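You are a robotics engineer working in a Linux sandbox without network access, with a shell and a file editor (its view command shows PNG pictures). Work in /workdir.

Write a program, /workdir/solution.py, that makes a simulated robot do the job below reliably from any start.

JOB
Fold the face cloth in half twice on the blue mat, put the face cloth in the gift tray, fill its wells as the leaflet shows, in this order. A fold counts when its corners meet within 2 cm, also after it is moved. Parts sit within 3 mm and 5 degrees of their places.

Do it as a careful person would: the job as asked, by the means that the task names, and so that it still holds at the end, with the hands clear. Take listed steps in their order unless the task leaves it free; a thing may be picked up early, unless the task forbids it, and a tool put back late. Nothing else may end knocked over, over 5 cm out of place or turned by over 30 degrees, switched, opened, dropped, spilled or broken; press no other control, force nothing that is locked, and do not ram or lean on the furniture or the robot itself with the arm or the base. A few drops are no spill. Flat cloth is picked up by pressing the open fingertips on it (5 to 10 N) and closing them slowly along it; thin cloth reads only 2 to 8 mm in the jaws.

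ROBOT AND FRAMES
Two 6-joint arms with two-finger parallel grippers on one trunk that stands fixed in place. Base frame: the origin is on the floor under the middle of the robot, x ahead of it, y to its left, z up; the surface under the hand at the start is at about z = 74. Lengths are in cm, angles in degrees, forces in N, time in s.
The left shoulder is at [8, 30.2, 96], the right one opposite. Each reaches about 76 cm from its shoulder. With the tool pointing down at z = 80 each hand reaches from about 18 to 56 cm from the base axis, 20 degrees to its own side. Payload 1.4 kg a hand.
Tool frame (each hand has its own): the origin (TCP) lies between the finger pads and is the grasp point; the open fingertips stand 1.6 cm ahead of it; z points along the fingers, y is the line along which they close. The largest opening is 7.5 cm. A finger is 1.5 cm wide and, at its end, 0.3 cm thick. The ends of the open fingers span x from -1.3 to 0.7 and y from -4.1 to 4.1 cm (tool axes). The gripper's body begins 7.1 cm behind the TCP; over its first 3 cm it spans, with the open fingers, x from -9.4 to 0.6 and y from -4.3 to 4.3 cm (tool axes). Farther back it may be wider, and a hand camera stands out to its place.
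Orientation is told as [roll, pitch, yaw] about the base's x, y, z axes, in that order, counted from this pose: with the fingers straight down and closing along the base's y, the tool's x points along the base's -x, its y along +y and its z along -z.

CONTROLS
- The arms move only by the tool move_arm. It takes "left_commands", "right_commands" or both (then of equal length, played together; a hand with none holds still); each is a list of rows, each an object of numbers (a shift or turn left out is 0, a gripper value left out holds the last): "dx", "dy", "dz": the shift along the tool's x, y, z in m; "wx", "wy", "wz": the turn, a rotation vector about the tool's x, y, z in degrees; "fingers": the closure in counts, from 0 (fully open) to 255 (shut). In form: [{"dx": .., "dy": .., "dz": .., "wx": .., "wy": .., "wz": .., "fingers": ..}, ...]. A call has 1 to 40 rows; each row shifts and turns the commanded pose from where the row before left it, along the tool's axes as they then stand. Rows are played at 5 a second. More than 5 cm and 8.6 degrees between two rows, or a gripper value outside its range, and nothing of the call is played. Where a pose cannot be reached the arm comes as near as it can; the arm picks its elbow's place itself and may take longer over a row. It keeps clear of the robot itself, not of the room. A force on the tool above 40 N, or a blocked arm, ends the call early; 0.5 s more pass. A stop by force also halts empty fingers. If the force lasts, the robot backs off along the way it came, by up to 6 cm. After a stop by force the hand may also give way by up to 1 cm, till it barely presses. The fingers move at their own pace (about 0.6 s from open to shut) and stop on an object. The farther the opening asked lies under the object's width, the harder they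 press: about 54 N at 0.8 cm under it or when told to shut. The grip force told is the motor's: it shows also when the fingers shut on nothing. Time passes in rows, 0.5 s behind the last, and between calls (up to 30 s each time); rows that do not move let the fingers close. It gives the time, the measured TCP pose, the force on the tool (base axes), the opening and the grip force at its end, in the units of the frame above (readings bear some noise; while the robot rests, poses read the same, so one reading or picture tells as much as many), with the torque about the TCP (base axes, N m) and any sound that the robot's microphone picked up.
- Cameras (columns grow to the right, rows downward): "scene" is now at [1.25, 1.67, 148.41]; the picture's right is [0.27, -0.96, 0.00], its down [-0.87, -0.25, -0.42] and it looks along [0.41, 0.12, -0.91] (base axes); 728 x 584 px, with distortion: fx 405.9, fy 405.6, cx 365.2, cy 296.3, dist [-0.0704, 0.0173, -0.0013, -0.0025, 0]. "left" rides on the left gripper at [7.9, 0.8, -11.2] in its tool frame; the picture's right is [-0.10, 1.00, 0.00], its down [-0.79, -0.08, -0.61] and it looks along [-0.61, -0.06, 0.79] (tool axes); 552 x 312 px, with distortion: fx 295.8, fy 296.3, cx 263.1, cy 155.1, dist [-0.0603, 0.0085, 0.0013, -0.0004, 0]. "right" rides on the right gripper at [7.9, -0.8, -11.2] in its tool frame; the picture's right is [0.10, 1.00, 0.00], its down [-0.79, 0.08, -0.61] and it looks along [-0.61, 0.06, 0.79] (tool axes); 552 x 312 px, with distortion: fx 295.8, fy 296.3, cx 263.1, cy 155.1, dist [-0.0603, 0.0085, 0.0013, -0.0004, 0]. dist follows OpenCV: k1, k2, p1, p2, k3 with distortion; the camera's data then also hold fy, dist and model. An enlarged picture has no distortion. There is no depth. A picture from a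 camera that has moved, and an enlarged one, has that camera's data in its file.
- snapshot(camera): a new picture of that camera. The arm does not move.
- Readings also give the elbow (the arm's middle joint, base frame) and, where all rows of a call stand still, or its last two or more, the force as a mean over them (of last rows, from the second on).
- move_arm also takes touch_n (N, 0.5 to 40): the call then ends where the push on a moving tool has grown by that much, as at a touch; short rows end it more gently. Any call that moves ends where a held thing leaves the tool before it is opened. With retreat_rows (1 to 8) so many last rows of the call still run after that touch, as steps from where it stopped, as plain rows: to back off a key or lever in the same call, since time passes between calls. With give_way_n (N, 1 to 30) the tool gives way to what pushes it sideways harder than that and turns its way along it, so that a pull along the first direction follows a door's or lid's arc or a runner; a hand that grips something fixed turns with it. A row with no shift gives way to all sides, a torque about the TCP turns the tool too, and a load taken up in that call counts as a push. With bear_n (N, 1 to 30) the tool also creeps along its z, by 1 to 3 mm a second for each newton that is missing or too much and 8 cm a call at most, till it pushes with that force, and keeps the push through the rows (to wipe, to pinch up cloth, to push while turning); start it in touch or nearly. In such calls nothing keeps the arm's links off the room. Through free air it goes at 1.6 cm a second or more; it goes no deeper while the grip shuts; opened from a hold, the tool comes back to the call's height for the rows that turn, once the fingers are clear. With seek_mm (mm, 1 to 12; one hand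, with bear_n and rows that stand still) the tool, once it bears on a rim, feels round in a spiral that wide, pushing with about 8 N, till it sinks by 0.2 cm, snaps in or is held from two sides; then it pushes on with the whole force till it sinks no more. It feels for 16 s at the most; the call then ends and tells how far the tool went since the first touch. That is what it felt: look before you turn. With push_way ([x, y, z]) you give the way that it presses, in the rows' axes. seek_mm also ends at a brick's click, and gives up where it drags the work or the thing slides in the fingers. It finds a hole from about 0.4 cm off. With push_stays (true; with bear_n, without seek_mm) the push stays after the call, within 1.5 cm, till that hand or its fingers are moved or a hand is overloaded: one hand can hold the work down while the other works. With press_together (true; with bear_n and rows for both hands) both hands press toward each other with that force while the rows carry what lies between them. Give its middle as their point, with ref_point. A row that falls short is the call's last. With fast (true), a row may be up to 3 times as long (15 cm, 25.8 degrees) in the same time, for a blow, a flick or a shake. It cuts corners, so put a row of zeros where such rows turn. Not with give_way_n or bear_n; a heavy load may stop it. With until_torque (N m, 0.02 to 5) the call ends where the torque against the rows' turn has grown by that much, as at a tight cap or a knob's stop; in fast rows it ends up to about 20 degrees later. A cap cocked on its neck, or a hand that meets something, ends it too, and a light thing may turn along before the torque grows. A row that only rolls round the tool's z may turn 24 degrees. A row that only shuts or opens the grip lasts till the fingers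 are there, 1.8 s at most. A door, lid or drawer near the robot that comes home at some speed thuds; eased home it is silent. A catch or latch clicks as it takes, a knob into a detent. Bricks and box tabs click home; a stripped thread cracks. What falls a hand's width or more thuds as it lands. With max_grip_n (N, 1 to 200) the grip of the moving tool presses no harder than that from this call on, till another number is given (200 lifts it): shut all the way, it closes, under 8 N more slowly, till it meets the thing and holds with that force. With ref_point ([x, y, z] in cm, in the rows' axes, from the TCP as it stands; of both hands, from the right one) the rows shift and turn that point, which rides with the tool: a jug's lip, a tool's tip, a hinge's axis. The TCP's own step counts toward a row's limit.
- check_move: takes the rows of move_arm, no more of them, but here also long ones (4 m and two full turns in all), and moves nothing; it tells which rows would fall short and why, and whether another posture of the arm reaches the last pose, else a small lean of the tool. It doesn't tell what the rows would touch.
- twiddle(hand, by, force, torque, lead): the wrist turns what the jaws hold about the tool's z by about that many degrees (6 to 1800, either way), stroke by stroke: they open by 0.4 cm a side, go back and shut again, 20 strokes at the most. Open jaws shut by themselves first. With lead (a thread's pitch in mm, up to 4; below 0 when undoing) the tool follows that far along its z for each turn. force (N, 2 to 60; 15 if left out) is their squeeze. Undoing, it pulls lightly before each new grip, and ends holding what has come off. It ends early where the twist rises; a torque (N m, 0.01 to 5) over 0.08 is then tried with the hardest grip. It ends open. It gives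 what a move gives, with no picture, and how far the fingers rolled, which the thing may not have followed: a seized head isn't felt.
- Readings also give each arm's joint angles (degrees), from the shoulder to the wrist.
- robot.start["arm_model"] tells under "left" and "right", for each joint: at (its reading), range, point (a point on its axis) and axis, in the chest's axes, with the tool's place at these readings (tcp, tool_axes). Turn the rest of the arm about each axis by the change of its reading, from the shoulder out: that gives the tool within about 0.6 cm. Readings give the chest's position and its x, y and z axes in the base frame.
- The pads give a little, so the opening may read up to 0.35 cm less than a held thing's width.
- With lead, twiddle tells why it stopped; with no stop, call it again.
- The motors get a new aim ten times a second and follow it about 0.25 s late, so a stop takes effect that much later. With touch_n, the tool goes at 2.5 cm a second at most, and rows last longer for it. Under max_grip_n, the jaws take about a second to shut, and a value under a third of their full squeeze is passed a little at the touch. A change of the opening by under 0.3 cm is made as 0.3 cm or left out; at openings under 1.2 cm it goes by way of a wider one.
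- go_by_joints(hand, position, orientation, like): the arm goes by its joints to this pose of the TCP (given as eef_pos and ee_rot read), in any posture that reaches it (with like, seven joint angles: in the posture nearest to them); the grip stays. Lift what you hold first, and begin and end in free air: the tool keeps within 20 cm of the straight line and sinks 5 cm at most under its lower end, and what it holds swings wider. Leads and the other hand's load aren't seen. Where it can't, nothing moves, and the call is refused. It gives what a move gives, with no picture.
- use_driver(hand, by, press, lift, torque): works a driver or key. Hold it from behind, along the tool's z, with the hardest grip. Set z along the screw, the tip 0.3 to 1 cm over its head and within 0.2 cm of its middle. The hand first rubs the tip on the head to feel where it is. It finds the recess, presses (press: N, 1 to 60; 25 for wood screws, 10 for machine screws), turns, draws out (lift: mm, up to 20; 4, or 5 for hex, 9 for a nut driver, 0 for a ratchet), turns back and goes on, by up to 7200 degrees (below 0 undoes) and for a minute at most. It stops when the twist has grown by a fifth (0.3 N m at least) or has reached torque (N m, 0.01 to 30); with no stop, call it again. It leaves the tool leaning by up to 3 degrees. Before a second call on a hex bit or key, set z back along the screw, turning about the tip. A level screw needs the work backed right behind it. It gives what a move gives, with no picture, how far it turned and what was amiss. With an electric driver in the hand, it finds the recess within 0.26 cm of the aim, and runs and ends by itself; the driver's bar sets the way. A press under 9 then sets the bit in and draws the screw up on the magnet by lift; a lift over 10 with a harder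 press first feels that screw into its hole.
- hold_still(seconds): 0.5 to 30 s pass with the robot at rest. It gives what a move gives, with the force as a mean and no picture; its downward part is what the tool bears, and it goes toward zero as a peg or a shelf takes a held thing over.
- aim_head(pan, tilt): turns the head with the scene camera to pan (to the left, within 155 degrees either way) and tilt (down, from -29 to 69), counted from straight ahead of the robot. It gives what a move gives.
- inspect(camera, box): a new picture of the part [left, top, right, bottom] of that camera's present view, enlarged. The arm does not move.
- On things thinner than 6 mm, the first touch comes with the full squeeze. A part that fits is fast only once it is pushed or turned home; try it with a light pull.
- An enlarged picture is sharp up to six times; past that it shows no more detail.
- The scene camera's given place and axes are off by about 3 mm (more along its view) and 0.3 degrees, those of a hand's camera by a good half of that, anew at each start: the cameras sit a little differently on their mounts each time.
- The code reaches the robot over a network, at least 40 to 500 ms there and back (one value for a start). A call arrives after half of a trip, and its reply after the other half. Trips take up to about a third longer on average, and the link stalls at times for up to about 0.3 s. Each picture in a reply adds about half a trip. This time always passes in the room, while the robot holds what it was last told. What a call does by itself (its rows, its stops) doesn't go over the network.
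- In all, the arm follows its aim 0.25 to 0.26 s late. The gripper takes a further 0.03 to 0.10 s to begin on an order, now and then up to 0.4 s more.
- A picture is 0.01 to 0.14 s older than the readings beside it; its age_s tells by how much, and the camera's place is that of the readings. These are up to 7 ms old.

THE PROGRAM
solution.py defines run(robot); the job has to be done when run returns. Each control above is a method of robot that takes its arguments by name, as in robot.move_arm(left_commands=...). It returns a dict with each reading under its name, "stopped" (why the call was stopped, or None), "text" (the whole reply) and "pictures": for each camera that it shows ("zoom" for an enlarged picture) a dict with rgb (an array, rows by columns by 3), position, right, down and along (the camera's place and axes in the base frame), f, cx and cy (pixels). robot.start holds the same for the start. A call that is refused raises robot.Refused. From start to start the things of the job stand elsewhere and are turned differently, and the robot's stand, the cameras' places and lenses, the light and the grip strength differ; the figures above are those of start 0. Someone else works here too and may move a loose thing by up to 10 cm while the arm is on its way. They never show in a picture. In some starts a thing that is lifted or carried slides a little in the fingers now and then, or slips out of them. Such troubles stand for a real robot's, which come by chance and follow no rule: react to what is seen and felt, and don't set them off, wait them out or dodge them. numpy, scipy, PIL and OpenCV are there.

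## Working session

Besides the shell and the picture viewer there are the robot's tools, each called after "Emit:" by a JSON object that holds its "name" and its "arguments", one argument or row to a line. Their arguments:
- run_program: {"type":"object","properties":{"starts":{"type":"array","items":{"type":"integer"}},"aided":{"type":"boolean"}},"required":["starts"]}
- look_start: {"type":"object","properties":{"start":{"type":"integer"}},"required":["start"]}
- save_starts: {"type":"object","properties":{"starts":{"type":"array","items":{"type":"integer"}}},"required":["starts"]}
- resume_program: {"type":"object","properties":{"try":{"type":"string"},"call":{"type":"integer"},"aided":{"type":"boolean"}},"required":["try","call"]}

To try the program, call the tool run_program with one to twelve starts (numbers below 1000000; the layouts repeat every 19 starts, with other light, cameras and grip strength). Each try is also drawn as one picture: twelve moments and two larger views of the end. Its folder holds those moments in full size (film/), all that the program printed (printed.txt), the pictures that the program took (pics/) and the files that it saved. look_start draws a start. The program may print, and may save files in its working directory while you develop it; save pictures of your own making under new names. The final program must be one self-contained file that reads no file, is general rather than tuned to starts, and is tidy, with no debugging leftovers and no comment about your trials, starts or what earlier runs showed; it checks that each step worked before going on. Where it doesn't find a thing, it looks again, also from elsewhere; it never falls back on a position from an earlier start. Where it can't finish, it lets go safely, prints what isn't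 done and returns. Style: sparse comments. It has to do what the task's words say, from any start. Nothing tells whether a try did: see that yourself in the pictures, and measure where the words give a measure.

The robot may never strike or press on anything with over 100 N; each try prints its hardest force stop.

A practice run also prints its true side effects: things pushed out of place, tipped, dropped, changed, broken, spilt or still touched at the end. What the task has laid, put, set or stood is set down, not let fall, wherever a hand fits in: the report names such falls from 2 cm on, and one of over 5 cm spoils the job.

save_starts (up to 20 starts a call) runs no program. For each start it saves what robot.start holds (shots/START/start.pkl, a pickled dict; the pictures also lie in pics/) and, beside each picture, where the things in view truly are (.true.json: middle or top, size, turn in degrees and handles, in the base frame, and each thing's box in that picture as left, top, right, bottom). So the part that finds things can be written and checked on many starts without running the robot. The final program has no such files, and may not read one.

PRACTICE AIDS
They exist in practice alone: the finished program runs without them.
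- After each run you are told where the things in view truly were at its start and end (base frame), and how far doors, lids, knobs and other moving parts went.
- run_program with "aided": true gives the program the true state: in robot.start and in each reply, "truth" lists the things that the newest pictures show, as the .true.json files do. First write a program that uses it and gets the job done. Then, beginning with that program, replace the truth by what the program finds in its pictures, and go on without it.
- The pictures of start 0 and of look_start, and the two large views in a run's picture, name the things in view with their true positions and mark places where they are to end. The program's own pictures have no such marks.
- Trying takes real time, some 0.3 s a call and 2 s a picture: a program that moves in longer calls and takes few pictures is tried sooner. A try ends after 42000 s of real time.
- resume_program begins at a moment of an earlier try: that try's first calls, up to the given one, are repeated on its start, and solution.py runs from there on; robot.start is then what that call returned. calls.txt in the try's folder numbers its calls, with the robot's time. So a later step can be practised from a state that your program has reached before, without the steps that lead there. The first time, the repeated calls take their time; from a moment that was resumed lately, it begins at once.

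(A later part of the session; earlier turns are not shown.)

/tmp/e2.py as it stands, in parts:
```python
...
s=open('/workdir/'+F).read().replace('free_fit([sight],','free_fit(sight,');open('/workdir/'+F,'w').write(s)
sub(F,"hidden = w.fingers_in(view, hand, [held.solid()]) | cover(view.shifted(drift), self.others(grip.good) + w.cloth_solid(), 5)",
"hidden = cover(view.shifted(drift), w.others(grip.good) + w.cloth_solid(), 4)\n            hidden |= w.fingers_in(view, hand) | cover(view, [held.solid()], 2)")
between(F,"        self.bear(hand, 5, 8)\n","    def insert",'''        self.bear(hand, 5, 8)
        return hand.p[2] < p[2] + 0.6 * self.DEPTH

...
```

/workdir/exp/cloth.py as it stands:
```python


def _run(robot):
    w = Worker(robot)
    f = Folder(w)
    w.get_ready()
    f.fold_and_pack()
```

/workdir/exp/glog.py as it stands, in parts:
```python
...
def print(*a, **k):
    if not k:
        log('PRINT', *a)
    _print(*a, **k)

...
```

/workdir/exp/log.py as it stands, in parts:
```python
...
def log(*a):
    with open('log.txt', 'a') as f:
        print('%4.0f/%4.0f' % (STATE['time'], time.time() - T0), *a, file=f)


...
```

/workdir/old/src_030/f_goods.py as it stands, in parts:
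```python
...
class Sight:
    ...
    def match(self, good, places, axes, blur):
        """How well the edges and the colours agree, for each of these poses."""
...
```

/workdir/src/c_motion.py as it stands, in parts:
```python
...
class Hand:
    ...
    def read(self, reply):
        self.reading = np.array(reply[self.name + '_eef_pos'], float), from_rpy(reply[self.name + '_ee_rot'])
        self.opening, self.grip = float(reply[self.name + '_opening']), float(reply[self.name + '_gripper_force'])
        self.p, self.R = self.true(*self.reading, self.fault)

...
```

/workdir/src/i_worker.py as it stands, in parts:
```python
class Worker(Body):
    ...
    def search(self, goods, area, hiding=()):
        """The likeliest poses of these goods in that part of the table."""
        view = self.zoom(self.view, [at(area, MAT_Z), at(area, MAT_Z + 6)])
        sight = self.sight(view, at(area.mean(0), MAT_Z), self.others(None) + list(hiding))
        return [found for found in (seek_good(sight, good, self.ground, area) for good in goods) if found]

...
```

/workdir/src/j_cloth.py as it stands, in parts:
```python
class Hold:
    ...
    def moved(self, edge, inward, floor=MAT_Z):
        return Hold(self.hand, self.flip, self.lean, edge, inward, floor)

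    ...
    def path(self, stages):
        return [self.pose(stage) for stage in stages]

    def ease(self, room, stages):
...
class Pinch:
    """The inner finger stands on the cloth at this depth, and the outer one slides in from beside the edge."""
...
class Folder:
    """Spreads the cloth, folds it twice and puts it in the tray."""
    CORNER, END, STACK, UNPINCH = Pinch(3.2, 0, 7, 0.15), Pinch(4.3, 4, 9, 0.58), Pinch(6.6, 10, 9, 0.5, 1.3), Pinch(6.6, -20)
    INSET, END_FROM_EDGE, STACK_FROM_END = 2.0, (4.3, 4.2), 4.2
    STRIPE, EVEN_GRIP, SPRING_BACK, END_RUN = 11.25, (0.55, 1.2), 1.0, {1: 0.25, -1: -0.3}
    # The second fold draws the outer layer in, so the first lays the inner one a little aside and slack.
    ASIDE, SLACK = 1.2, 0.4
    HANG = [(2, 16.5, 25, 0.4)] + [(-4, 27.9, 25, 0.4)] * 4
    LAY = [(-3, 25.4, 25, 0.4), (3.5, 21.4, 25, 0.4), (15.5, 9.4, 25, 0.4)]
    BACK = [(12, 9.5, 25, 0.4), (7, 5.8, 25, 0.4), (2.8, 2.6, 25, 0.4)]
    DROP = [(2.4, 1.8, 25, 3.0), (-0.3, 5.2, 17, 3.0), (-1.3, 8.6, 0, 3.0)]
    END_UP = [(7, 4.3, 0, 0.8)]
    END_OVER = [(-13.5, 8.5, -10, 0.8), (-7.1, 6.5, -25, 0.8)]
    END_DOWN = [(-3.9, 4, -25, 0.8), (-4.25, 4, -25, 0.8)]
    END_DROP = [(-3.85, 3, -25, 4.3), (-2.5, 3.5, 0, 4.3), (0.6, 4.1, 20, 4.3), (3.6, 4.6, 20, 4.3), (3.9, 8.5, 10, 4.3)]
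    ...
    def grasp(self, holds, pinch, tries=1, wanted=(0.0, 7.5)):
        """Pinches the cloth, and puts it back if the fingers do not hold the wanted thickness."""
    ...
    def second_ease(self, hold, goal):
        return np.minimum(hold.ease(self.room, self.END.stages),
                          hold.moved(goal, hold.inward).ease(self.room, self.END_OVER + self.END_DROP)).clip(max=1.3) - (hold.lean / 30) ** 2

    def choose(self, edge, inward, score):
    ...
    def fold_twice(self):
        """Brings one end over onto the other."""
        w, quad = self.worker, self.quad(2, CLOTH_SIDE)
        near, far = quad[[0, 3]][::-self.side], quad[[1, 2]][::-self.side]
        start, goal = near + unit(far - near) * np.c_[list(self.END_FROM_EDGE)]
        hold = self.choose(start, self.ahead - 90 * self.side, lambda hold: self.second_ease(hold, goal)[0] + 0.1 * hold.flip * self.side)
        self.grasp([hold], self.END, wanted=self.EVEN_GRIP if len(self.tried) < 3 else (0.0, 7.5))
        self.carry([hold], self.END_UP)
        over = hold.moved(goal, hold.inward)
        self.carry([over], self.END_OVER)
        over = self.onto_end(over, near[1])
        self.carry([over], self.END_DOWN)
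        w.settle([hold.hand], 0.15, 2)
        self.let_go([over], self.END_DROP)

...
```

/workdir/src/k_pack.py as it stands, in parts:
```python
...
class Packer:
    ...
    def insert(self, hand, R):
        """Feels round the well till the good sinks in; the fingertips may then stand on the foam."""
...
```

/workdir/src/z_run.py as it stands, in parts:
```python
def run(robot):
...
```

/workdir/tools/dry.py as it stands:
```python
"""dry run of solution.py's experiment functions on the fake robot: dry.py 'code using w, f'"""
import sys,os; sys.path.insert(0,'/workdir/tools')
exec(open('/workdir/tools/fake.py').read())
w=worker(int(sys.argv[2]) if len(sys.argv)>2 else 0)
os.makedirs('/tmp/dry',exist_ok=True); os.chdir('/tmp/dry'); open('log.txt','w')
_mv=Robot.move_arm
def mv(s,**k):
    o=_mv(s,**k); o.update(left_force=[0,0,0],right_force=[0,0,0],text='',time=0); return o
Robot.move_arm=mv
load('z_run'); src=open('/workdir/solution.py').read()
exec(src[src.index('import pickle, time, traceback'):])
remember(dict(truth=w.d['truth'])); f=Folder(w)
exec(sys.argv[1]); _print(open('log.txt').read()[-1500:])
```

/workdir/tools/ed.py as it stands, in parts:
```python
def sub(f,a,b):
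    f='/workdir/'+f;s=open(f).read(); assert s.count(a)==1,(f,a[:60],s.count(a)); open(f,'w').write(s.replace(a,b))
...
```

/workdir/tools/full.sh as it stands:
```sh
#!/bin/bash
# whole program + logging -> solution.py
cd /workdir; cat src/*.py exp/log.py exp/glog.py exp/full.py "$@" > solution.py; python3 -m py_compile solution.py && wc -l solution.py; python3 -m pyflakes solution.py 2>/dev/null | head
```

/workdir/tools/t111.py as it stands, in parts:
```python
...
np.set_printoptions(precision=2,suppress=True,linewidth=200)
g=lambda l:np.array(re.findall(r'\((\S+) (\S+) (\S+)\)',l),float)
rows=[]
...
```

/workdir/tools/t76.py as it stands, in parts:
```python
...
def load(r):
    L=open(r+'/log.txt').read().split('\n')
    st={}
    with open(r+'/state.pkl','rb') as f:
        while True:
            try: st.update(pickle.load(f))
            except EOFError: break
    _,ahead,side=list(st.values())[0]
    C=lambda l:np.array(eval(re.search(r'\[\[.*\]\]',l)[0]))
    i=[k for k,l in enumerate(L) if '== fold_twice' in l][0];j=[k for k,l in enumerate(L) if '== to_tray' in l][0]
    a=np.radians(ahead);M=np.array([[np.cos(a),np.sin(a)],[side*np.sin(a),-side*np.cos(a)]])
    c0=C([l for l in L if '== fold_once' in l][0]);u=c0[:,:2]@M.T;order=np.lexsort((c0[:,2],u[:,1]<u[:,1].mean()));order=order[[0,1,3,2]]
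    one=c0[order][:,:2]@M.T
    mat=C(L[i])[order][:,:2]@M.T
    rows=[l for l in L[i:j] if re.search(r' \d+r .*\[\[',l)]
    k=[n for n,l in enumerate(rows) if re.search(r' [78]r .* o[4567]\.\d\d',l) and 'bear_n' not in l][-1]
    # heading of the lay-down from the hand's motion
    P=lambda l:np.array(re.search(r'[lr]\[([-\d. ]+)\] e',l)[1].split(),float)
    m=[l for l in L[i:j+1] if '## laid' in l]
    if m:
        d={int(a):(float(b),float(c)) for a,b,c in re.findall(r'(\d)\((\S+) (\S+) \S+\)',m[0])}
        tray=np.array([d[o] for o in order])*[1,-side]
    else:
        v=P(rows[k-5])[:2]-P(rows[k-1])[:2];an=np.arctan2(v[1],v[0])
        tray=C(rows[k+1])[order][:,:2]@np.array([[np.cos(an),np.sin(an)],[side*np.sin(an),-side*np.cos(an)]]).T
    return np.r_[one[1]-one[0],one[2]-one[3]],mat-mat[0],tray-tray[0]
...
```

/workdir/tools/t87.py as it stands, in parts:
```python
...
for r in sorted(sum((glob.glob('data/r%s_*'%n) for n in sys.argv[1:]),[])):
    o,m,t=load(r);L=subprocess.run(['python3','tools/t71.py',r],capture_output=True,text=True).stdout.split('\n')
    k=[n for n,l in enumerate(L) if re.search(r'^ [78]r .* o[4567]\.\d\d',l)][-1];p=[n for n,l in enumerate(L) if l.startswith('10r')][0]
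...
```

```bash
cd /workdir; python3 tools/t76.py 035 036 2>&1 | cut -c1-170; cat tools/t91.py; python3 tools/t91.py 039 | cut -c1-200
```

```text
035_209 one [ 0.8  1.4 -0.1  1.3] mat [0.6 1.3 0.  1.1 0.2 0.1] 1.4 d [-0.2 -0.5 -0.9 -1.4 -0.8 -1.6] 2.6
035_210 one [ 0.76  0.85 -0.44  0.93] mat [ 0.5  0.8 -0.4  1.8 -0.1  0.8] 1.9 d [-0.3 -0.2 -0.7 -0.9 -0.6 -1.1] 1.4
035_211 one [ 0.66  1.03 -0.15  1.19] mat [ 0.6  1.  -0.1  0.8  0.2  0.2] 1.2 d [-0.3 -0.5 -0.3 -0.7 -0.4 -0.9] 1.3
035_213 one [ 0.35  0.53 -0.08  0.9 ] mat [ 0.1  0.5 -0.7  0.4 -0.5 -0.4] 1.1 d [ 0.1 -0.4 -0.2 -0.8 -0.3 -1.1] 1.9
035_215 one [-0.   0.7 -0.2  0.6] mat [-0.4  0.7 -0.8  1.  -0.6 -0.3] 1.3 d [ 0.  -0.4  0.2 -0.4  0.  -0.6] 1.5
035_217 one [ 0.72  0.88 -0.38  0.71] mat [0.3 0.9 0.4 1.6 1.  0.4] 1.6 d [-0.  -0.2 -0.  -0.7 -0.3 -0.9] 1.4
035_219 one [0.78 0.92 0.08 1.  ] mat [ 0.5  0.9 -0.   0.8 -0.4 -0.3] 1.5 d [-0.4 -0.5 -0.7 -0.9 -0.1 -0.4] 1.2
035_220 one [ 0.33  0.63 -0.05  0.51] mat [-0.   0.7 -2.6  0.6 -3.2 -2.9] 4.8 d [ 0.1 -0.8 -0.  -1.6  0.9 -1.7] 5.1
035_222 one [ 0.35  0.24 -0.06  0.82] mat [ 0.2  0.3 -0.4 -0.  -0.1 -1.1] 1.4 d [-0.1 -0.4  0.1 -0.4  0.  -0.5] 1.6
035_223 one [ 0.7   1.2  -0.4   1.28] mat [ 0.4  1.2 -0.1  0.9  0.5  0.2] 1.2 d [ 0.2 -0.1 -0.1 -0.3 -0.1 -0.4] 1.3
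035_225 one [-0.32  0.59 -0.12  0.6 ] mat [-0.8  0.6 -0.3  0.8 -0.4 -0.6] 1.4 d [ 0.6  0.   0.2  0.   0.6 -0.2] 1.6
035_227 one [ 0.26  0.66 -0.1   0.44] mat [-0.4  0.6 -0.   1.6 -0.8 -0.2] 1.9 d [ 0.4 -0.4  0.2 -0.5  0.5 -0.9] 2.3
036_228 one [ 0.95  0.95 -0.71  1.74] mat [ 0.4  0.9 -0.4  0.5  0.3  0.3] 1.0 d [-0.4 -0.4 -0.7 -0.7 -0.9 -0.7] 1.3
036_230 one [ 0.52  1.1  -0.78  2.2 ] mat [0.3 1.1 0.1 0.2 0.5 0.8] 1.1 d [-0.2 -1.  -0.5 -0.5 -0.6 -0.6] 0.7
036_231 one [ 0.33  1.07 -0.33  1.45] mat [-0.1  0.9  0.6  1.6  0.8  0.4] 1.7 d [-0.  -0.6 -0.4 -1.  -0.6 -1.1] 1.3
036_232 one [ 0.36  0.34 -0.63  1.14] mat [-0.   0.4 -0.4  1.8 -0.1  0.5] 1.8 d [ 0.5  0.3  0.4 -0.3  0.6 -0.4] 1.6
036_233 one [-1.9 -0.  -0.9  2.3] mat [-2.2 -0.  -0.9 -0.6  0.  -0.4] 2.2 d [ 0.2 -0.3 -0.1 -0.2  0.1 -0. ] 2.1
036_235 one [-0.3   0.2  -0.39  1.1 ] mat [-0.5  0.2 -0.6  0.4 -0.3 -0.7] 1.1 d [-0.  -0.7 -0.  -0.8  0.2 -0.9] 1.6
036_237 one [-0.01  0.7  -0.42  1.09] mat [-0.5  0.8 -0.3  2.3 -0.2  1.1] 2.3 d [ 0.2 -0.6  0.4 -0.2  0.6 -0.3] 2.1
036_239 one [ 0.61  0.8  -0.09  0.7 ] mat [ 0.3  0.6  0.   2.2 -0.3  0.2] 2.2 d [ 0.3  0.1 -0.2 -0.5 -0.4 -0.6] 2.1
036_240 one [ 1.16  1.71 -0.15  1.69] mat [ 1.   1.7 -0.4  2.2 -0.1  1.2] 2.2 d [-0.4 -0.5 -0.5 -0.5 -0.5 -0.9] 1.9
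036_243 one [ 0.1   0.6  -0.21  1.4 ] mat [-0.3  0.7 -0.3  1.  -0.   0.1] 1.0 d [ 0.  -0.6  0.3 -0.5  0.4 -0.7] 1.2
036_244 one [-1.1  -0.02 -0.11  0.8 ] mat [-1.6 -0.  -0.8  0.5 -0.9 -1. ] 1.6 d [ 0.7 -0.3  0.5 -0.1  0.7 -0.3] 1.7
036_245 one [0.78 0.82 0.07 1.4 ] mat [0.5 0.9 0.6 1.  0.6 0.1] 1.2 d [-0.3  0.2 -0.2  0.1 -0.3 -0.4] 1.4
mat [-0.23  0.68 -0.24  1.09  0.02  0.22] [0.86 0.47 0.45 0.89 0.43 0.64]
d [ 0.03 -0.36 -0.15 -0.56 -0.06 -0.72] [0.3  0.29 0.38 0.39 0.51 0.41]
now (np.float64(0.4842108316386745), np.float64(0.4270833333333333), np.float64(1.9034121340896788))
static lead, moving lead, aside, end shift, end run [0.1  0.03 0.23 0.19 0.02] (np.float64(0.4440998205875484), np.float64(0.3715277777777778), np.float64(1.8043853977871
"""first fold: how the laid corners move, call by call"""
import sys;sys.path.insert(0,'/workdir/tools')
from t89 import *
for r in sorted(sum((glob.glob('/workdir/data/r%s_*'%n) for n in sys.argv[1:]),[])):
    d=get(r);L=open(r+'/log.txt').read();L=L[:L.index('== fold_once')];L=L[L.rindex('< laid_corners'):]
    print(r[-7:],d['leans'],'back',(d['back']-d['lay'])[:2,0],'end',(d['end']-d['lay'])[:2,0],'lead held',(d['back'][2:]-d['back'][:2])[:,0]-2.8,'z',d['two'][0][2][2:],'a',(d['end'][2:]-d['end'][:2])[:,0],'b',(d['end'][2:]-d['end'][:2])[:,1],*re.findall(r'< corner_leads (.*)',L))
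039_286 [20, 10] back [-0.1  0.0] end [-0.1  0.0] lead held [ 0.5  1.4] z [ 2.5  3.6] a [ 0.2 -0.4] b [-1.2 -1.2] [-0.4 -1.5] [-0.1 -0.6]
039_288 [20, 20] back [ 0.0  0.0] end [ 0.0  0.0] lead held [ 0.3  1.6] z [ 2.1  3.2] a [ 0.4 -0.5] b [-1.5 -1.5] [-0.1 -2. ] [ 0.  -0.9] [ 0.  -0.9]
039_291 [20, 10] back [ 0.0  0.0] end [ 0.0  0.0] lead held [ 0.2  1.2] z [ 1.9  3.0] a [ 0.4 -0.3] b [-1.1 -1.0] [-0.2 -0.3]
039_293 [20, 10] back [-0.1  0.0] end [-0.2  0.0] lead held [ 0.5  0.7] z [ 2.0  2.8] a [ 0.5 -0.2] b [-1.2 -1.3] [-0.  -0.9] [-0.2  0.1]
039_294 [30, 10] back [-0.1  0.1] end [-0.1  0.1] lead held [ 0.7  1.9] z [ 2.6  2.4] a [ 0.3  0.1] b [-1.1 -1.2] [-0.2 -0.6] [-0.2 -0. ]
039_295 [30, 10] back [-0.8  0.1] end [-0.9  0.2] lead held [-0.1  0.8] z [ 2.1  2.2] a [ 0.4 -0.1] b [-0.9 -1.4] [ 1.7 -0.3] [ 0.2 -0.3]
039_296 [20, 10] back [ 0.0  0.0] end [ 0.0  0.0] lead held [ 0.7  0.5] z [ 2.1  2.4] a [ 0.5 -0.2] b [-0.8 -1.1] [-0.6  0.1] [-0.1  0.3]
039_298 [20, 10] back [-0.1  0.1] end [-0.2  0.1] lead held [ 0.3  0.3] z [ 2.0  2.9] a [ 0.7 -0.2] b [-1.1 -1.5] [ 0.1 -0.8] [0.2 0.1]
039_300 [10, 10] back [-0.2  0.1] end [-0.2  0.1] lead held [ 0.5  1.0] z [ 1.8  2.3] a [ 0.5 -0.2] b [-1.1 -1.3] [-0.2 -0.3]
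039_301 [20, 10] back [ 0.0  0.0] end [ 0.0  0.0] lead held [ 0.3  1.2] z [ 2.4  2.5] a [ 0.1  0.1] b [-0.9 -1.0] [-0.2 -0. ]
039_302 [30, 10] back [ 0.2 -0.4] end [ 0.3 -0.4] lead held [-0.0  2.2] z [ 1.8  2.4] a [-0.4  1.0] b [ 1.3  1.0] [-0.4  0.1]
039_303 [20, 10] back [-0.1  0.0] end [-0.2  0.0] lead held [ 0.1  0.8] z [ 2.1  3.0] a [ 0.2 -0.1] b [-1.0 -1.2] [ 0.7 -0.6] [-0.3 -0.2]
```

```bash
cd /workdir; python3 tools/t67.py data/r039_303 | cut -c1-130 | grep -v "^ 1r.*o5\.\|^ 7r"; grep -h "PRINT\|Trying" data/r039_*/log.txt | cut -c1-120 | sed 's/^ *[0-9]*\/ *[0-9]* //' | sort | uniq -c
```

```text
# data/r039_303 side 1 [1 2 3 0]
22r l (3.7 -25.9 6.1) o5.14 1(0.0 0.0 0.3) 2(0.2 1.0 2.0) 3(0.1 -26.4 1.6) 0(0.2 -27.6 0.3) t76.0
          sighted left 0.31 [40. 29. 74.] -102 lean 0
10r l (4.0 -23.9 1.6) o0.41 1(-0.1 -0.1 0.3) 2(0.1 0.7 2.0) 3(1.0 -26.2 0.9) 0(0.3 -27.6 0.3) t76.0
 1r l (3.9 -23.7 2.5) o0.41 1(-0.1 -0.1 0.3) 2(0.1 0.8 2.0) 3(1.1 -25.9 1.4) 0(0.3 -27.7 0.3) t76.6
 1r l (4.0 -23.6 2.0) o0.41 1(-0.1 -0.1 0.3) 2(0.1 0.8 2.0) 3(1.1 -25.7 0.9) 0(0.3 -27.4 0.3) t76.2
 2r l (3.8 -25.5 5.3) o5.18 1(-0.1 -0.1 0.3) 2(0.1 0.8 2.0) 3(0.4 -26.3 1.3) 0(0.2 -27.6 0.3) t76.0
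 1r l (3.8 -25.5 5.3) o4.00 1(-0.1 -0.1 0.3) 2(0.1 0.8 2.0) 3(0.4 -26.3 1.3) 0(0.2 -27.6 0.3) t76.0
 4r l (4.1 -25.6 12.1) o4.00 1(-0.1 -0.1 0.3) 2(0.1 0.8 2.0) 3(0.4 -26.3 1.3) 0(0.2 -27.6 0.3) t76.0
20r l (-49.5 -48.6 24.6) o4.00 1(-0.1 -0.1 0.3) 2(0.1 0.8 2.0) 3(0.4 -26.3 1.3) 0(0.2 -27.6 0.3) t76.0
22r l (4.3 -25.7 6.1) o5.18 1(-0.1 -0.1 0.3) 2(0.1 0.8 2.0) 3(0.4 -26.3 1.3) 0(0.2 -27.6 0.3) t76.0
          sighted left 0.37 [40. 29. 74.] -102 lean 0
10r l (3.9 -24.0 1.6) o0.52 1(-0.1 -0.1 0.3) 2(0.1 0.8 2.0) 3(1.1 -26.1 1.0) 0(0.3 -27.6 0.3) t76.0
 1r l (4.0 -23.9 2.5) o0.52 1(-0.1 -0.1 0.3) 2(0.1 0.8 2.0) 3(1.0 -25.7 1.6) 0(0.3 -27.6 0.3) t76.6
 1r l (4.1 -23.6 1.9) o0.52 1(-0.1 -0.1 0.3) 2(0.1 0.8 2.0) 3(1.3 -25.7 1.0) 0(0.2 -27.5 0.3) t76.1
 2r l (3.9 -25.4 5.1) o5.22 1(-0.1 -0.1 0.3) 2(0.1 0.8 2.0) 3(0.5 -26.4 1.2) 0(0.1 -27.8 0.3) t76.0
 1r l (4.1 -25.5 5.2) o4.03 1(-0.1 -0.1 0.3) 2(0.1 0.8 2.0) 3(0.5 -26.4 1.2) 0(0.1 -27.8 0.3) t76.0
 4r l (4.1 -25.5 12.1) o4.03 1(-0.1 -0.1 0.3) 2(0.1 0.8 2.0) 3(0.5 -26.4 1.2) 0(0.1 -27.8 0.3) t76.0
20r l (-49.1 -48.8 24.9) o4.03 1(-0.1 -0.1 0.3) 2(0.1 0.8 2.0) 3(0.5 -26.4 1.2) 0(0.1 -27.8 0.3) t76.0
22r l (4.6 -26.1 6.1) o5.22 1(-0.1 -0.1 0.3) 2(0.1 0.8 2.0) 3(0.5 -26.4 1.2) 0(0.1 -27.8 0.3) t76.0
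          sighted left 0.30 [40.1 29.2 74. ] -102 lean -
10r l (3.8 -24.2 1.8) o0.67 1(-0.1 -0.1 0.3) 2(0.1 0.8 2.0) 3(1.3 -24.8 4.1) 0(1.3 -25.9 2.3) t78.1
 1r l (4.1 -23.9 2.4) o0.48 1(-0.1 -0.1 0.3) 2(0.1 0.8 2.0) 3(1.7 -24.4 4.4) 0(1.9 -25.8 2.5) t78.4
 3r l (4.9 -20.2 4.9) o0.48 1(-0.1 -0.1 0.3) 2(0.1 0.8 2.0) 3(2.0 -19.8 6.6) 0(2.9 -21.9 5.3) t80.6
11r l (4.7 -5.4 7.2) o0.44 1(-0.1 -0.1 0.3) 2(0.1 0.8 2.0) 3(2.1 -2.8 6.2) 0(2.0 -7.4 7.1) t83.7
 6r l (4.6 -2.8 4.5) o0.44 1(-0.1 0.1 0.3) 2(0.1 0.9 1.9) 3(2.2 -0.1 3.2) 0(1.7 -3.4 4.3) t81.0
 1r l (3.6 -2.8 5.2) o0.44 1(-0.1 0.1 0.3) 2(0.1 0.9 1.9) 3(0.8 -0.4 3.9) 0(0.8 -3.9 5.1) t81.5
 1r l (3.5 -2.9 5.4) o0.44 1(-0.1 0.1 0.3) 2(0.1 0.9 1.9) 3(0.7 -0.4 4.1) 0(0.8 -4.0 5.3) t81.7
 1r l (3.7 -2.7 4.7) o0.44 1(-0.1 0.1 0.3) 2(0.1 0.9 1.9) 3(1.0 -0.2 3.4) 0(0.8 -3.6 4.7) t81.0
 1r l (3.6 -2.8 4.7) o4.25 1(-0.1 0.1 0.3) 2(0.1 0.9 1.9) 3(-0.4 0.2 3.3) 0(0.1 -2.6 4.0) t78.4
12r l (3.7 4.5 10.5) o4.25 1(-0.1 0.1 0.3) 2(-0.2 1.0 1.1) 3(-0.7 0.5 1.7) 0(-0.1 -2.2 3.2) t78.1
31r l (-49.5 -48.4 25.4) o4.25 1(-0.1 0.1 0.3) 2(-0.2 1.0 1.1) 3(-0.7 0.5 1.7) 0(-0.1 -2.2 3.2) t78.1
     12 PRINT The cloth is folded and in the tray, and the wells are filled.
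      1 PRINT Trying again, as stopped in row 8 (right hand): the held thing left the tool; the commanded pose is now 
      1 PRINT Trying again, as the brush did not go into its well.
      5 PRINT Trying again, as the brush is not where it was.
      2 PRINT Trying again, as the left fingers did not catch the cloth well.
      1 PRINT Trying again, as the soap is not where it was.
```

```bash
cd /workdir; cat tools/ed.py; cat > tools/t112.py <<'E'
"""transfer: shifts against how it was held"""
import sys;sys.path.insert(0,'/workdir/tools')
from t76 import *
import subprocess
g=lambda l:np.array(re.findall(r'\((\S+) (\S+) (\S+)\)',l),float)
for r in sorted(sum((glob.glob('/workdir/data/r%s_*'%n) for n in sys.argv[1:]),[])):
    try: o,m,t=load(r)
    except Exception: continue
    T=subprocess.run(['python3','tools/t71.py',r[9:]],capture_output=True,text=True).stdout.strip().split('\n')
    side=T[0].split()[3];L=[l for l in T[1:] if re.match(r' ?\d+r',l)];op=[float(re.search(r' o(\S+)',l)[1]) for l in L]
    p=[n for n,l in enumerate(L) if l.startswith('10r') and op[n]<2 and op[n-1]>6][-1]
    raw=open(r+'/log.txt').read();raw=raw[raw.index('== fold_twice'):raw.index('== to_tray')];s=re.findall(r'sighted (\w+) (\S+) .* lean (\S+)',raw)[-1]
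    a,b,c=g(L[p-1]),g(L[p]),g(L[p+2]);k=[n for n in range(p,len(L)) if op[n]>4][0]
    print(r[-7:],side.rjust(2),s[0][0],s[2].rjust(3),'hand a %.1f b %.1f z %.1f o%.2f'%(*(a[0,:2]-a[1,:2]),a[0,2],op[p+1]),'c1 %.1f %.1f'%tuple(b[1,:2]-a[1,:2]),'up',(c[2:,:2]-a[2:,:2]).ravel().round(1),'zrel %.1f'%g(L[k])[0,2],'d',(t-m)[1:].ravel().round(1))
E
python3 tools/t112.py 036 037 038 039 | cut -c1-170
```

```text
def sub(f,a,b):
    f='/workdir/'+f;s=open(f).read(); assert s.count(a)==1,(f,a[:60],s.count(a)); open(f,'w').write(s.replace(a,b))
def between(f,a,b,new):
    """replace from a up to (not including) b; b None = end"""
    f='/workdir/'+f;s=open(f).read(); assert s.count(a)==1,(f,a,s.count(a)); i=s.index(a);j=s.index(b,i+1) if b else len(s); open(f,'w').write(s[:i]+new+s[j:])
036_228  1 r  15 hand a 2.7 b -2.6 z 2.8 o1.21 c1 3.8 -1.1 up [-0.8  0.  -0.2  0.1 -0.5  0.7] zrel 5.0 d [-0.4 -0.4 -0.7 -0.7 -0.9 -0.7]
036_230  1 l   0 hand a 3.4 b -2.5 z 2.1 o1.23 c1 4.9 -0.4 up [-0.5  0.2 -0.3  0.5 -1.9 -0.2] zrel 4.9 d [-0.2 -1.  -0.5 -0.5 -0.6 -0.6]
036_231  1 r   0 hand a 3.5 b -1.8 z 2.3 o1.29 c1 5.5 -0.0 up [-0.6 -0.3 -2.3 -0.4 -2.3  0.3] zrel 5.0 d [-0.  -0.6 -0.4 -1.  -0.6 -1.1]
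036_232  1 r   0 hand a 2.3 b -2.2 z 2.6 o1.42 c1 5.3 -0.1 up [-0.2  0.4 -1.5  0.  -1.5  0.3] zrel 5.1 d [ 0.5  0.3  0.4 -0.3  0.6 -0.4]
036_233  1 l  15 hand a 1.5 b -3.6 z 2.2 o1.03 c1 2.5 -0.3 up [1.9 0.8 0.7 1.5 0.3 1.7] zrel 4.8 d [ 0.2 -0.3 -0.1 -0.2  0.1 -0. ]
036_235  1 r   0 hand a 2.2 b -3.5 z 2.4 o1.26 c1 3.4 -1.3 up [ 0.9  0.4 -0.4  0.6 -0.4  1.2] zrel 5.1 d [-0.  -0.7 -0.  -0.8  0.2 -0.9]
036_237  1 l  15 hand a 1.4 b -2.3 z 1.9 o1.29 c1 5.3 -0.0 up [ 0.5 -0.2 -0.8 -0.3 -1.2  0.1] zrel 4.9 d [ 0.2 -0.6  0.4 -0.2  0.6 -0.3]
036_239  1 r -15 hand a 2.3 b -1.9 z 2.8 o1.24 c1 4.9 0.9 up [-0.6  0.1 -1.6 -0.2 -0.7  0.2] zrel 5.2 d [ 0.3  0.1 -0.2 -0.5 -0.4 -0.6]
036_240  1 l  15 hand a 2.5 b -2.2 z 2.5 o1.33 c1 5.8 0.7 up [-1.3 -0.2 -1.  -0.5 -0.8 -0.1] zrel 4.9 d [-0.4 -0.5 -0.5 -0.5 -0.5 -0.9]
036_243  1 l  15 hand a 2.5 b -3.5 z 2.6 o1.28 c1 4.3 -0.3 up [0.8 0.5 0.2 0.4 0.1 0.5] zrel 5.0 d [ 0.  -0.6  0.3 -0.5  0.4 -0.7]
036_244  1 r   0 hand a 1.3 b -2.2 z 2.3 o1.12 c1 3.7 0.2 up [ 0.4 -0.2 -1.  -0.7 -0.3 -0.5] zrel 5.2 d [ 0.7 -0.3  0.5 -0.1  0.7 -0.3]
036_245 -1 l  15 hand a 1.8 b -3.2 z 2.4 o1.26 c1 5.6 -0.8 up [-1.   0.  -1.3  0.2 -1.7  0.4] zrel 4.8 d [-0.3  0.2 -0.2  0.1 -0.3 -0.4]
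037_247  1 r  15 hand a 2.6 b -1.1 z 2.4 o1.39 c1 6.2 -0.6 up [-0.2 -0.2 -1.8 -0.6 -2.2  0.1] zrel 5.1 d [ 0.1 -0.2  0.2 -0.6  0.3 -0.5]
037_248  1 r   0 hand a 1.9 b -1.9 z 2.2 o1.43 c1 5.4 -0.1 up [-0.1  0.1 -1.9 -0.5 -2.4 -0.2] zrel 5.0 d [ 0.2 -0.   0.3 -0.4  0.6 -0.6]
037_249  1 l   0 hand a 1.6 b -2.9 z 2.2 o1.32 c1 5.5 -1.6 up [-0.6  0.7 -0.5  0.7 -0.8  0.8] zrel 5.1 d [-0.4 -0.5 -0.5 -1.  -0.3 -1. ]
037_251  1 r   0 hand a 1.6 b -2.2 z 2.6 o1.40 c1 3.7 -0.7 up [-0.2  0.2 -1.  -0.3 -1.6  0.8] zrel 5.0 d [ 0.1 -0.3  0.1 -0.6 -0.3 -0.7]
037_253  1 r   0 hand a 2.2 b -3.0 z 2.6 o1.32 c1 5.1 -0.3 up [ 0.  -0.1 -0.8 -0.1 -1.6  0. ] zrel 5.1 d [ 0.2 -0.1  0.3 -0.2 -0.  -0.2]
037_255  1 r   0 hand a 2.4 b -2.2 z 2.2 o1.36 c1 5.3 -0.2 up [-0.3  0.1 -2.1 -0.5 -2.  -0.2] zrel 5.1 d [ 0.4 -0.3  0.7 -0.3  0.9 -0.4]
037_256  1 l  15 hand a 1.8 b -3.4 z 2.2 o1.49 c1 5.2 0.1 up [ 0.5 -0.1 -1.  -0.5 -0.7  0.3] zrel 4.9 d [ 0.9  0.4  0.7 -0.1  1.2  0. ]
037_257  1 l -15 hand a 1.6 b -2.2 z 2.1 o1.38 c1 5.5 0.6 up [-1.  -0.3 -1.8 -0.7 -1.8  0.1] zrel 4.9 d [ 0.7 -0.1  0.7 -0.2  0.6 -0.5]
037_259  1 l  15 hand a 3.0 b -3.5 z 2.4 o1.22 c1 5.0 -0.6 up [-0.6  1.4 -0.2  1.1 -0.1  1.6] zrel 4.9 d [ 0.5 -0.1  0.4 -0.3  0.3 -0.3]
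037_260  1 r   0 hand a 1.1 b -3.0 z 2.5 o1.13 c1 2.8 -1.3 up [-0.4  1.2 -0.3  0.8 -0.8  1.1] zrel 5.1 d [ 0.2 -0.5 -0.1 -1.  -0.3 -1. ]
037_261  1 r   0 hand a 2.2 b -2.8 z 2.7 o1.39 c1 5.4 -0.3 up [-0.7 -0.1 -1.1  0.  -2.1  0. ] zrel 5.1 d [ 0.1  0.  -0.  -0.2  0.2 -0.5]
037_265  1 r  15 hand a 2.3 b -2.6 z 2.5 o1.43 c1 4.1 -1.6 up [ 0.1  0.6 -1.1  0.4 -1.1  0.8] zrel 5.1 d [ 0.5 -0.2  0.7 -0.3  0.6 -0.6]
038_266  1 l  15 hand a 1.9 b -3.5 z 2.0 o1.20 c1 4.6 -0.4 up [-0.8  0.2 -0.6 -0.1 -0.3  0.3] zrel 4.9 d [-0.1 -0.4 -0.2 -0.7 -0.1 -0.9]
038_276  1 l   0 hand a 1.9 b -1.9 z 1.9 o1.22 c1 5.1 0.3 up [-0.7  0.  -0.6 -0.3 -0.6  0.1] zrel 4.9 d [ 0.2 -0.4 -0.1 -0.8  0.  -0.4]
038_278  1 l  15 hand a 1.2 b -3.0 z 2.2 o1.25 c1 4.9 0.3 up [ 0.1  0.2 -0.5 -0.1 -0.4  0.4] zrel 4.8 d [ 0.3 -0.6  0.2 -1.1  0.2 -1.1]
038_279  1 r   0 hand a 1.6 b -3.3 z 2.5 o1.22 c1 3.9 -0.7 up [-0.2  0.5 -0.1  0.3  0.   0.7] zrel 5.1 d [ 0.2 -0.5 -0.2 -0.8  0.1 -0.9]
038_280  1 r   0 hand a 1.7 b -2.1 z 2.4 o1.48 c1 4.8 -0.9 up [-0.1  0.6 -1.1  0.3 -1.4  0.7] zrel 5.0 d [ 0.2 -0.1  0.3 -0.3  0.5 -0.5]
038_283 -1 l  15 hand a 1.0 b -3.5 z 2.5 o1.22 c1 4.5 -1.1 up [-0.4  1.1  0.4  1.1 -0.9  0.9] zrel 5.0 d [-0.7  0.5 -0.7  0.  -1.1 -0.2]
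039_288  1 r   0 hand a 3.1 b -2.0 z 2.3 o1.49 c1 4.9 -1.1 up [ 0.1  0.5 -0.8  0.1 -1.5  0.5] zrel 5.1 d [ 0.3 -0.   0.5 -0.4  0.9 -0.4]
039_291  1 r   0 hand a 1.0 b -1.8 z 2.6 o1.28 c1 4.8 -0.0 up [-0.1 -0.7 -0.7 -0.3 -1.   0. ] zrel 5.2 d [-0.  -0.6  0.  -0.5 -0.1 -0.7]
039_293  1 r   0 hand a 1.0 b -2.6 z 2.6 o1.19 c1 4.1 0.3 up [-0.8 -0.4 -1.  -0.7 -1.  -0.5] zrel 5.1 d [ 0.  -0.5 -0.3 -0.7 -0.2 -0.8]
039_294  1 l  15 hand a 2.2 b -2.8 z 2.4 o1.33 c1 5.2 -0.2 up [ 0.1  0.2 -1.3 -0.3 -1.4  0. ] zrel 4.9 d [ 0.1 -0.5 -0.  -0.7  0.1 -0.9]
039_295  1 l   0 hand a 1.9 b -3.8 z 2.3 o1.20 c1 3.2 -0.1 up [0.2 0.6 0.4 0.6 0.3 0.6] zrel 5.1 d [ 0.2 -0.2 -0.3 -0.1 -0.2 -0.1]
039_296  1 r -15 hand a 1.9 b -2.8 z 2.7 o1.20 c1 4.2 -0.1 up [-0.3  0.1 -0.5  0.1 -0.3  0.4] zrel 5.1 d [ 0.5  0.2  0.2  0.2  0.1 -0. ]
039_298  1 r   0 hand a 1.9 b -2.6 z 2.5 o1.16 c1 4.0 -1.2 up [ 0.   0.8  0.5  0.5 -0.3  0.5] zrel 5.2 d [ 0.  -0.1 -0.2 -0.2 -0.  -0.5]
039_300  1 l  15 hand a 2.0 b -3.6 z 2.4 o1.28 c1 4.8 -0.4 up [-0.6  0.1 -0.5  0.4 -0.3  0.9] zrel 5.0 d [ 0.5 -0.2  0.9 -0.5  0.6 -0.5]
039_301  1 r  15 hand a 2.1 b -1.7 z 2.4 o1.40 c1 5.3 -0.9 up [-0.1 -0.2 -1.6 -0.4 -1.1  0.1] zrel 5.0 d [ 0.4 -0.2  0.4 -0.3  0.7 -0.8]
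039_302 -1 l  15 hand a 1.4 b -2.7 z 2.4 o1.25 c1 4.8 -1.1 up [-0.3  0.8 -0.1  0.7 -1.   0.8] zrel 4.8 d [-0.6  0.3 -1.  -0.1 -1.4 -0.3]
039_303  1 r   0 hand a 1.4 b -3.3 z 2.6 o1.18 c1 3.9 -0.1 up [-0.7 -0.1 -0.3 -0.1 -0.9  0.8] zrel 5.0 d [ 0.5 -0.1  1.  -0.   0.6  0.6]
```

```bash
cd /workdir; python3 - <<'E'
import sys;sys.path.insert(0,'tools')
from ed import *
f='src/j_cloth.py'
sub(f,"""    CORNER, END, STACK, UNPINCH = Pinch(3.2, 0, 7, 0.15), Pinch(4.3, 4, 9, 0.58), Pinch(6.6, 10, 9, 0.5, 1.3), Pinch(6.6, -20)
    INSET, END_FROM_EDGE, STACK_FROM_END = 2.0, (4.3, 4.2), 4.2
    STRIPE, EVEN_GRIP, SPRING_BACK, END_RUN = 11.25, (0.55, 1.2), 1.0, {1: 0.25, -1: -0.3}
""","""    CORNER, STACK, UNPINCH = Pinch(3.2, 0, 7, 0.15), Pinch(6.6, 10, 9, 0.5, 1.3), Pinch(6.6, -20)
    # Pinches for the two-layered end, with the outer finger ever lower, and the openings that tell of both layers.
    ENDS = [(Pinch(4.3, tip, 9, 0.58), wanted) for tip, wanted in ((4, (0.55, 1.2)), (7, (0.55, 1.2)), (9, (0.55, 7.5)), (7, (0.0, 7.5)))]
    INSET, END_FROM_EDGE, STACK_FROM_END = 2.0, (4.3, 4.35), 4.2
    STRIPE, SPRING_BACK, END_RUN = 11.25, 1.0, {1: 0.6, -1: 0.0}
""")
sub(f,"ASIDE, SLACK = 1.2, 0.4","ASIDE, SLACK = 0.95, 1.1")
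sub(f,"""        return np.minimum(hold.ease(self.room, self.END.stages),
                          hold.moved(goal, hold.inward).ease(self.room, self.END_OVER + self.END_DROP)).clip(max=1.3) - (hold.lean / 30) ** 2
""","""        ease = np.minimum(hold.ease(self.room, self.ENDS[0][0].stages), hold.moved(goal, hold.inward).ease(self.room, self.END_OVER + self.END_DROP))
        return ease.clip(max=1.3) - (hold.lean / 30) ** 2 - 0.3 * (hold.lean < 0)
""")
sub(f,"""        self.grasp([hold], self.END, wanted=self.EVEN_GRIP if len(self.tried) < 3 else (0.0, 7.5))
""","""        pinch, wanted = self.ENDS[min(len(self.tried), len(self.ENDS)) - 1]
        self.grasp([hold], pinch, wanted=wanted)
""")
E
grep -n "\.END\b" src/*.py exp/log.py exp/full.py exp/glog.py tools/dry.py tools/dry1.txt; tools/full.sh exp/cloth.py; python3 tools/dry.py "$(cat tools/dry1.txt)" 0 2>&1 | tail -5
```

```text
tools/dry1.txt:1:Folder.END.least=Folder.STACK.least=0;Folder.EVEN_GRIP=(0,7)
2515 solution.py
  File "/workdir/tools/dry.py", line 13, in <module>
    exec(sys.argv[1]); _print(open('log.txt').read()[-1500:])
    ~~~~^^^^^^^^^^^^^
  File "<string>", line 1, in <module>
AttributeError: type object 'Folder' has no attribute 'END'. Did you mean: 'ENDS'?
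```

```bash
cd /workdir; sed -i '1s/.*/Folder.STACK.least=0;Folder.ENDS=[(Pinch(4.3,4,9,0),(0,7))]/' tools/dry1.txt; python3 tools/dry.py "$(cat tools/dry1.txt)" 0 2>&1 | tail -4 | cut -c1-200
```

```text
   0/  15    1r  r[ 33.4 -12.8  86. ] e[0 0 0] Fz0 o4.00 
   0/  15    18r  r[ 25.7 -43.8  98. ] e[0 0 0] Fz0 o4.00 
   0/  15 == to_tray [[46.9,34.5,74.4],[40.1,27.3,74.3],[44.8,13.0,74.3],[54.4,34.1,74.4]] o0.34 t79.8 1 1-0(-6.8 -7.2) 3-0(7.5 -0.4) max 9.9
```

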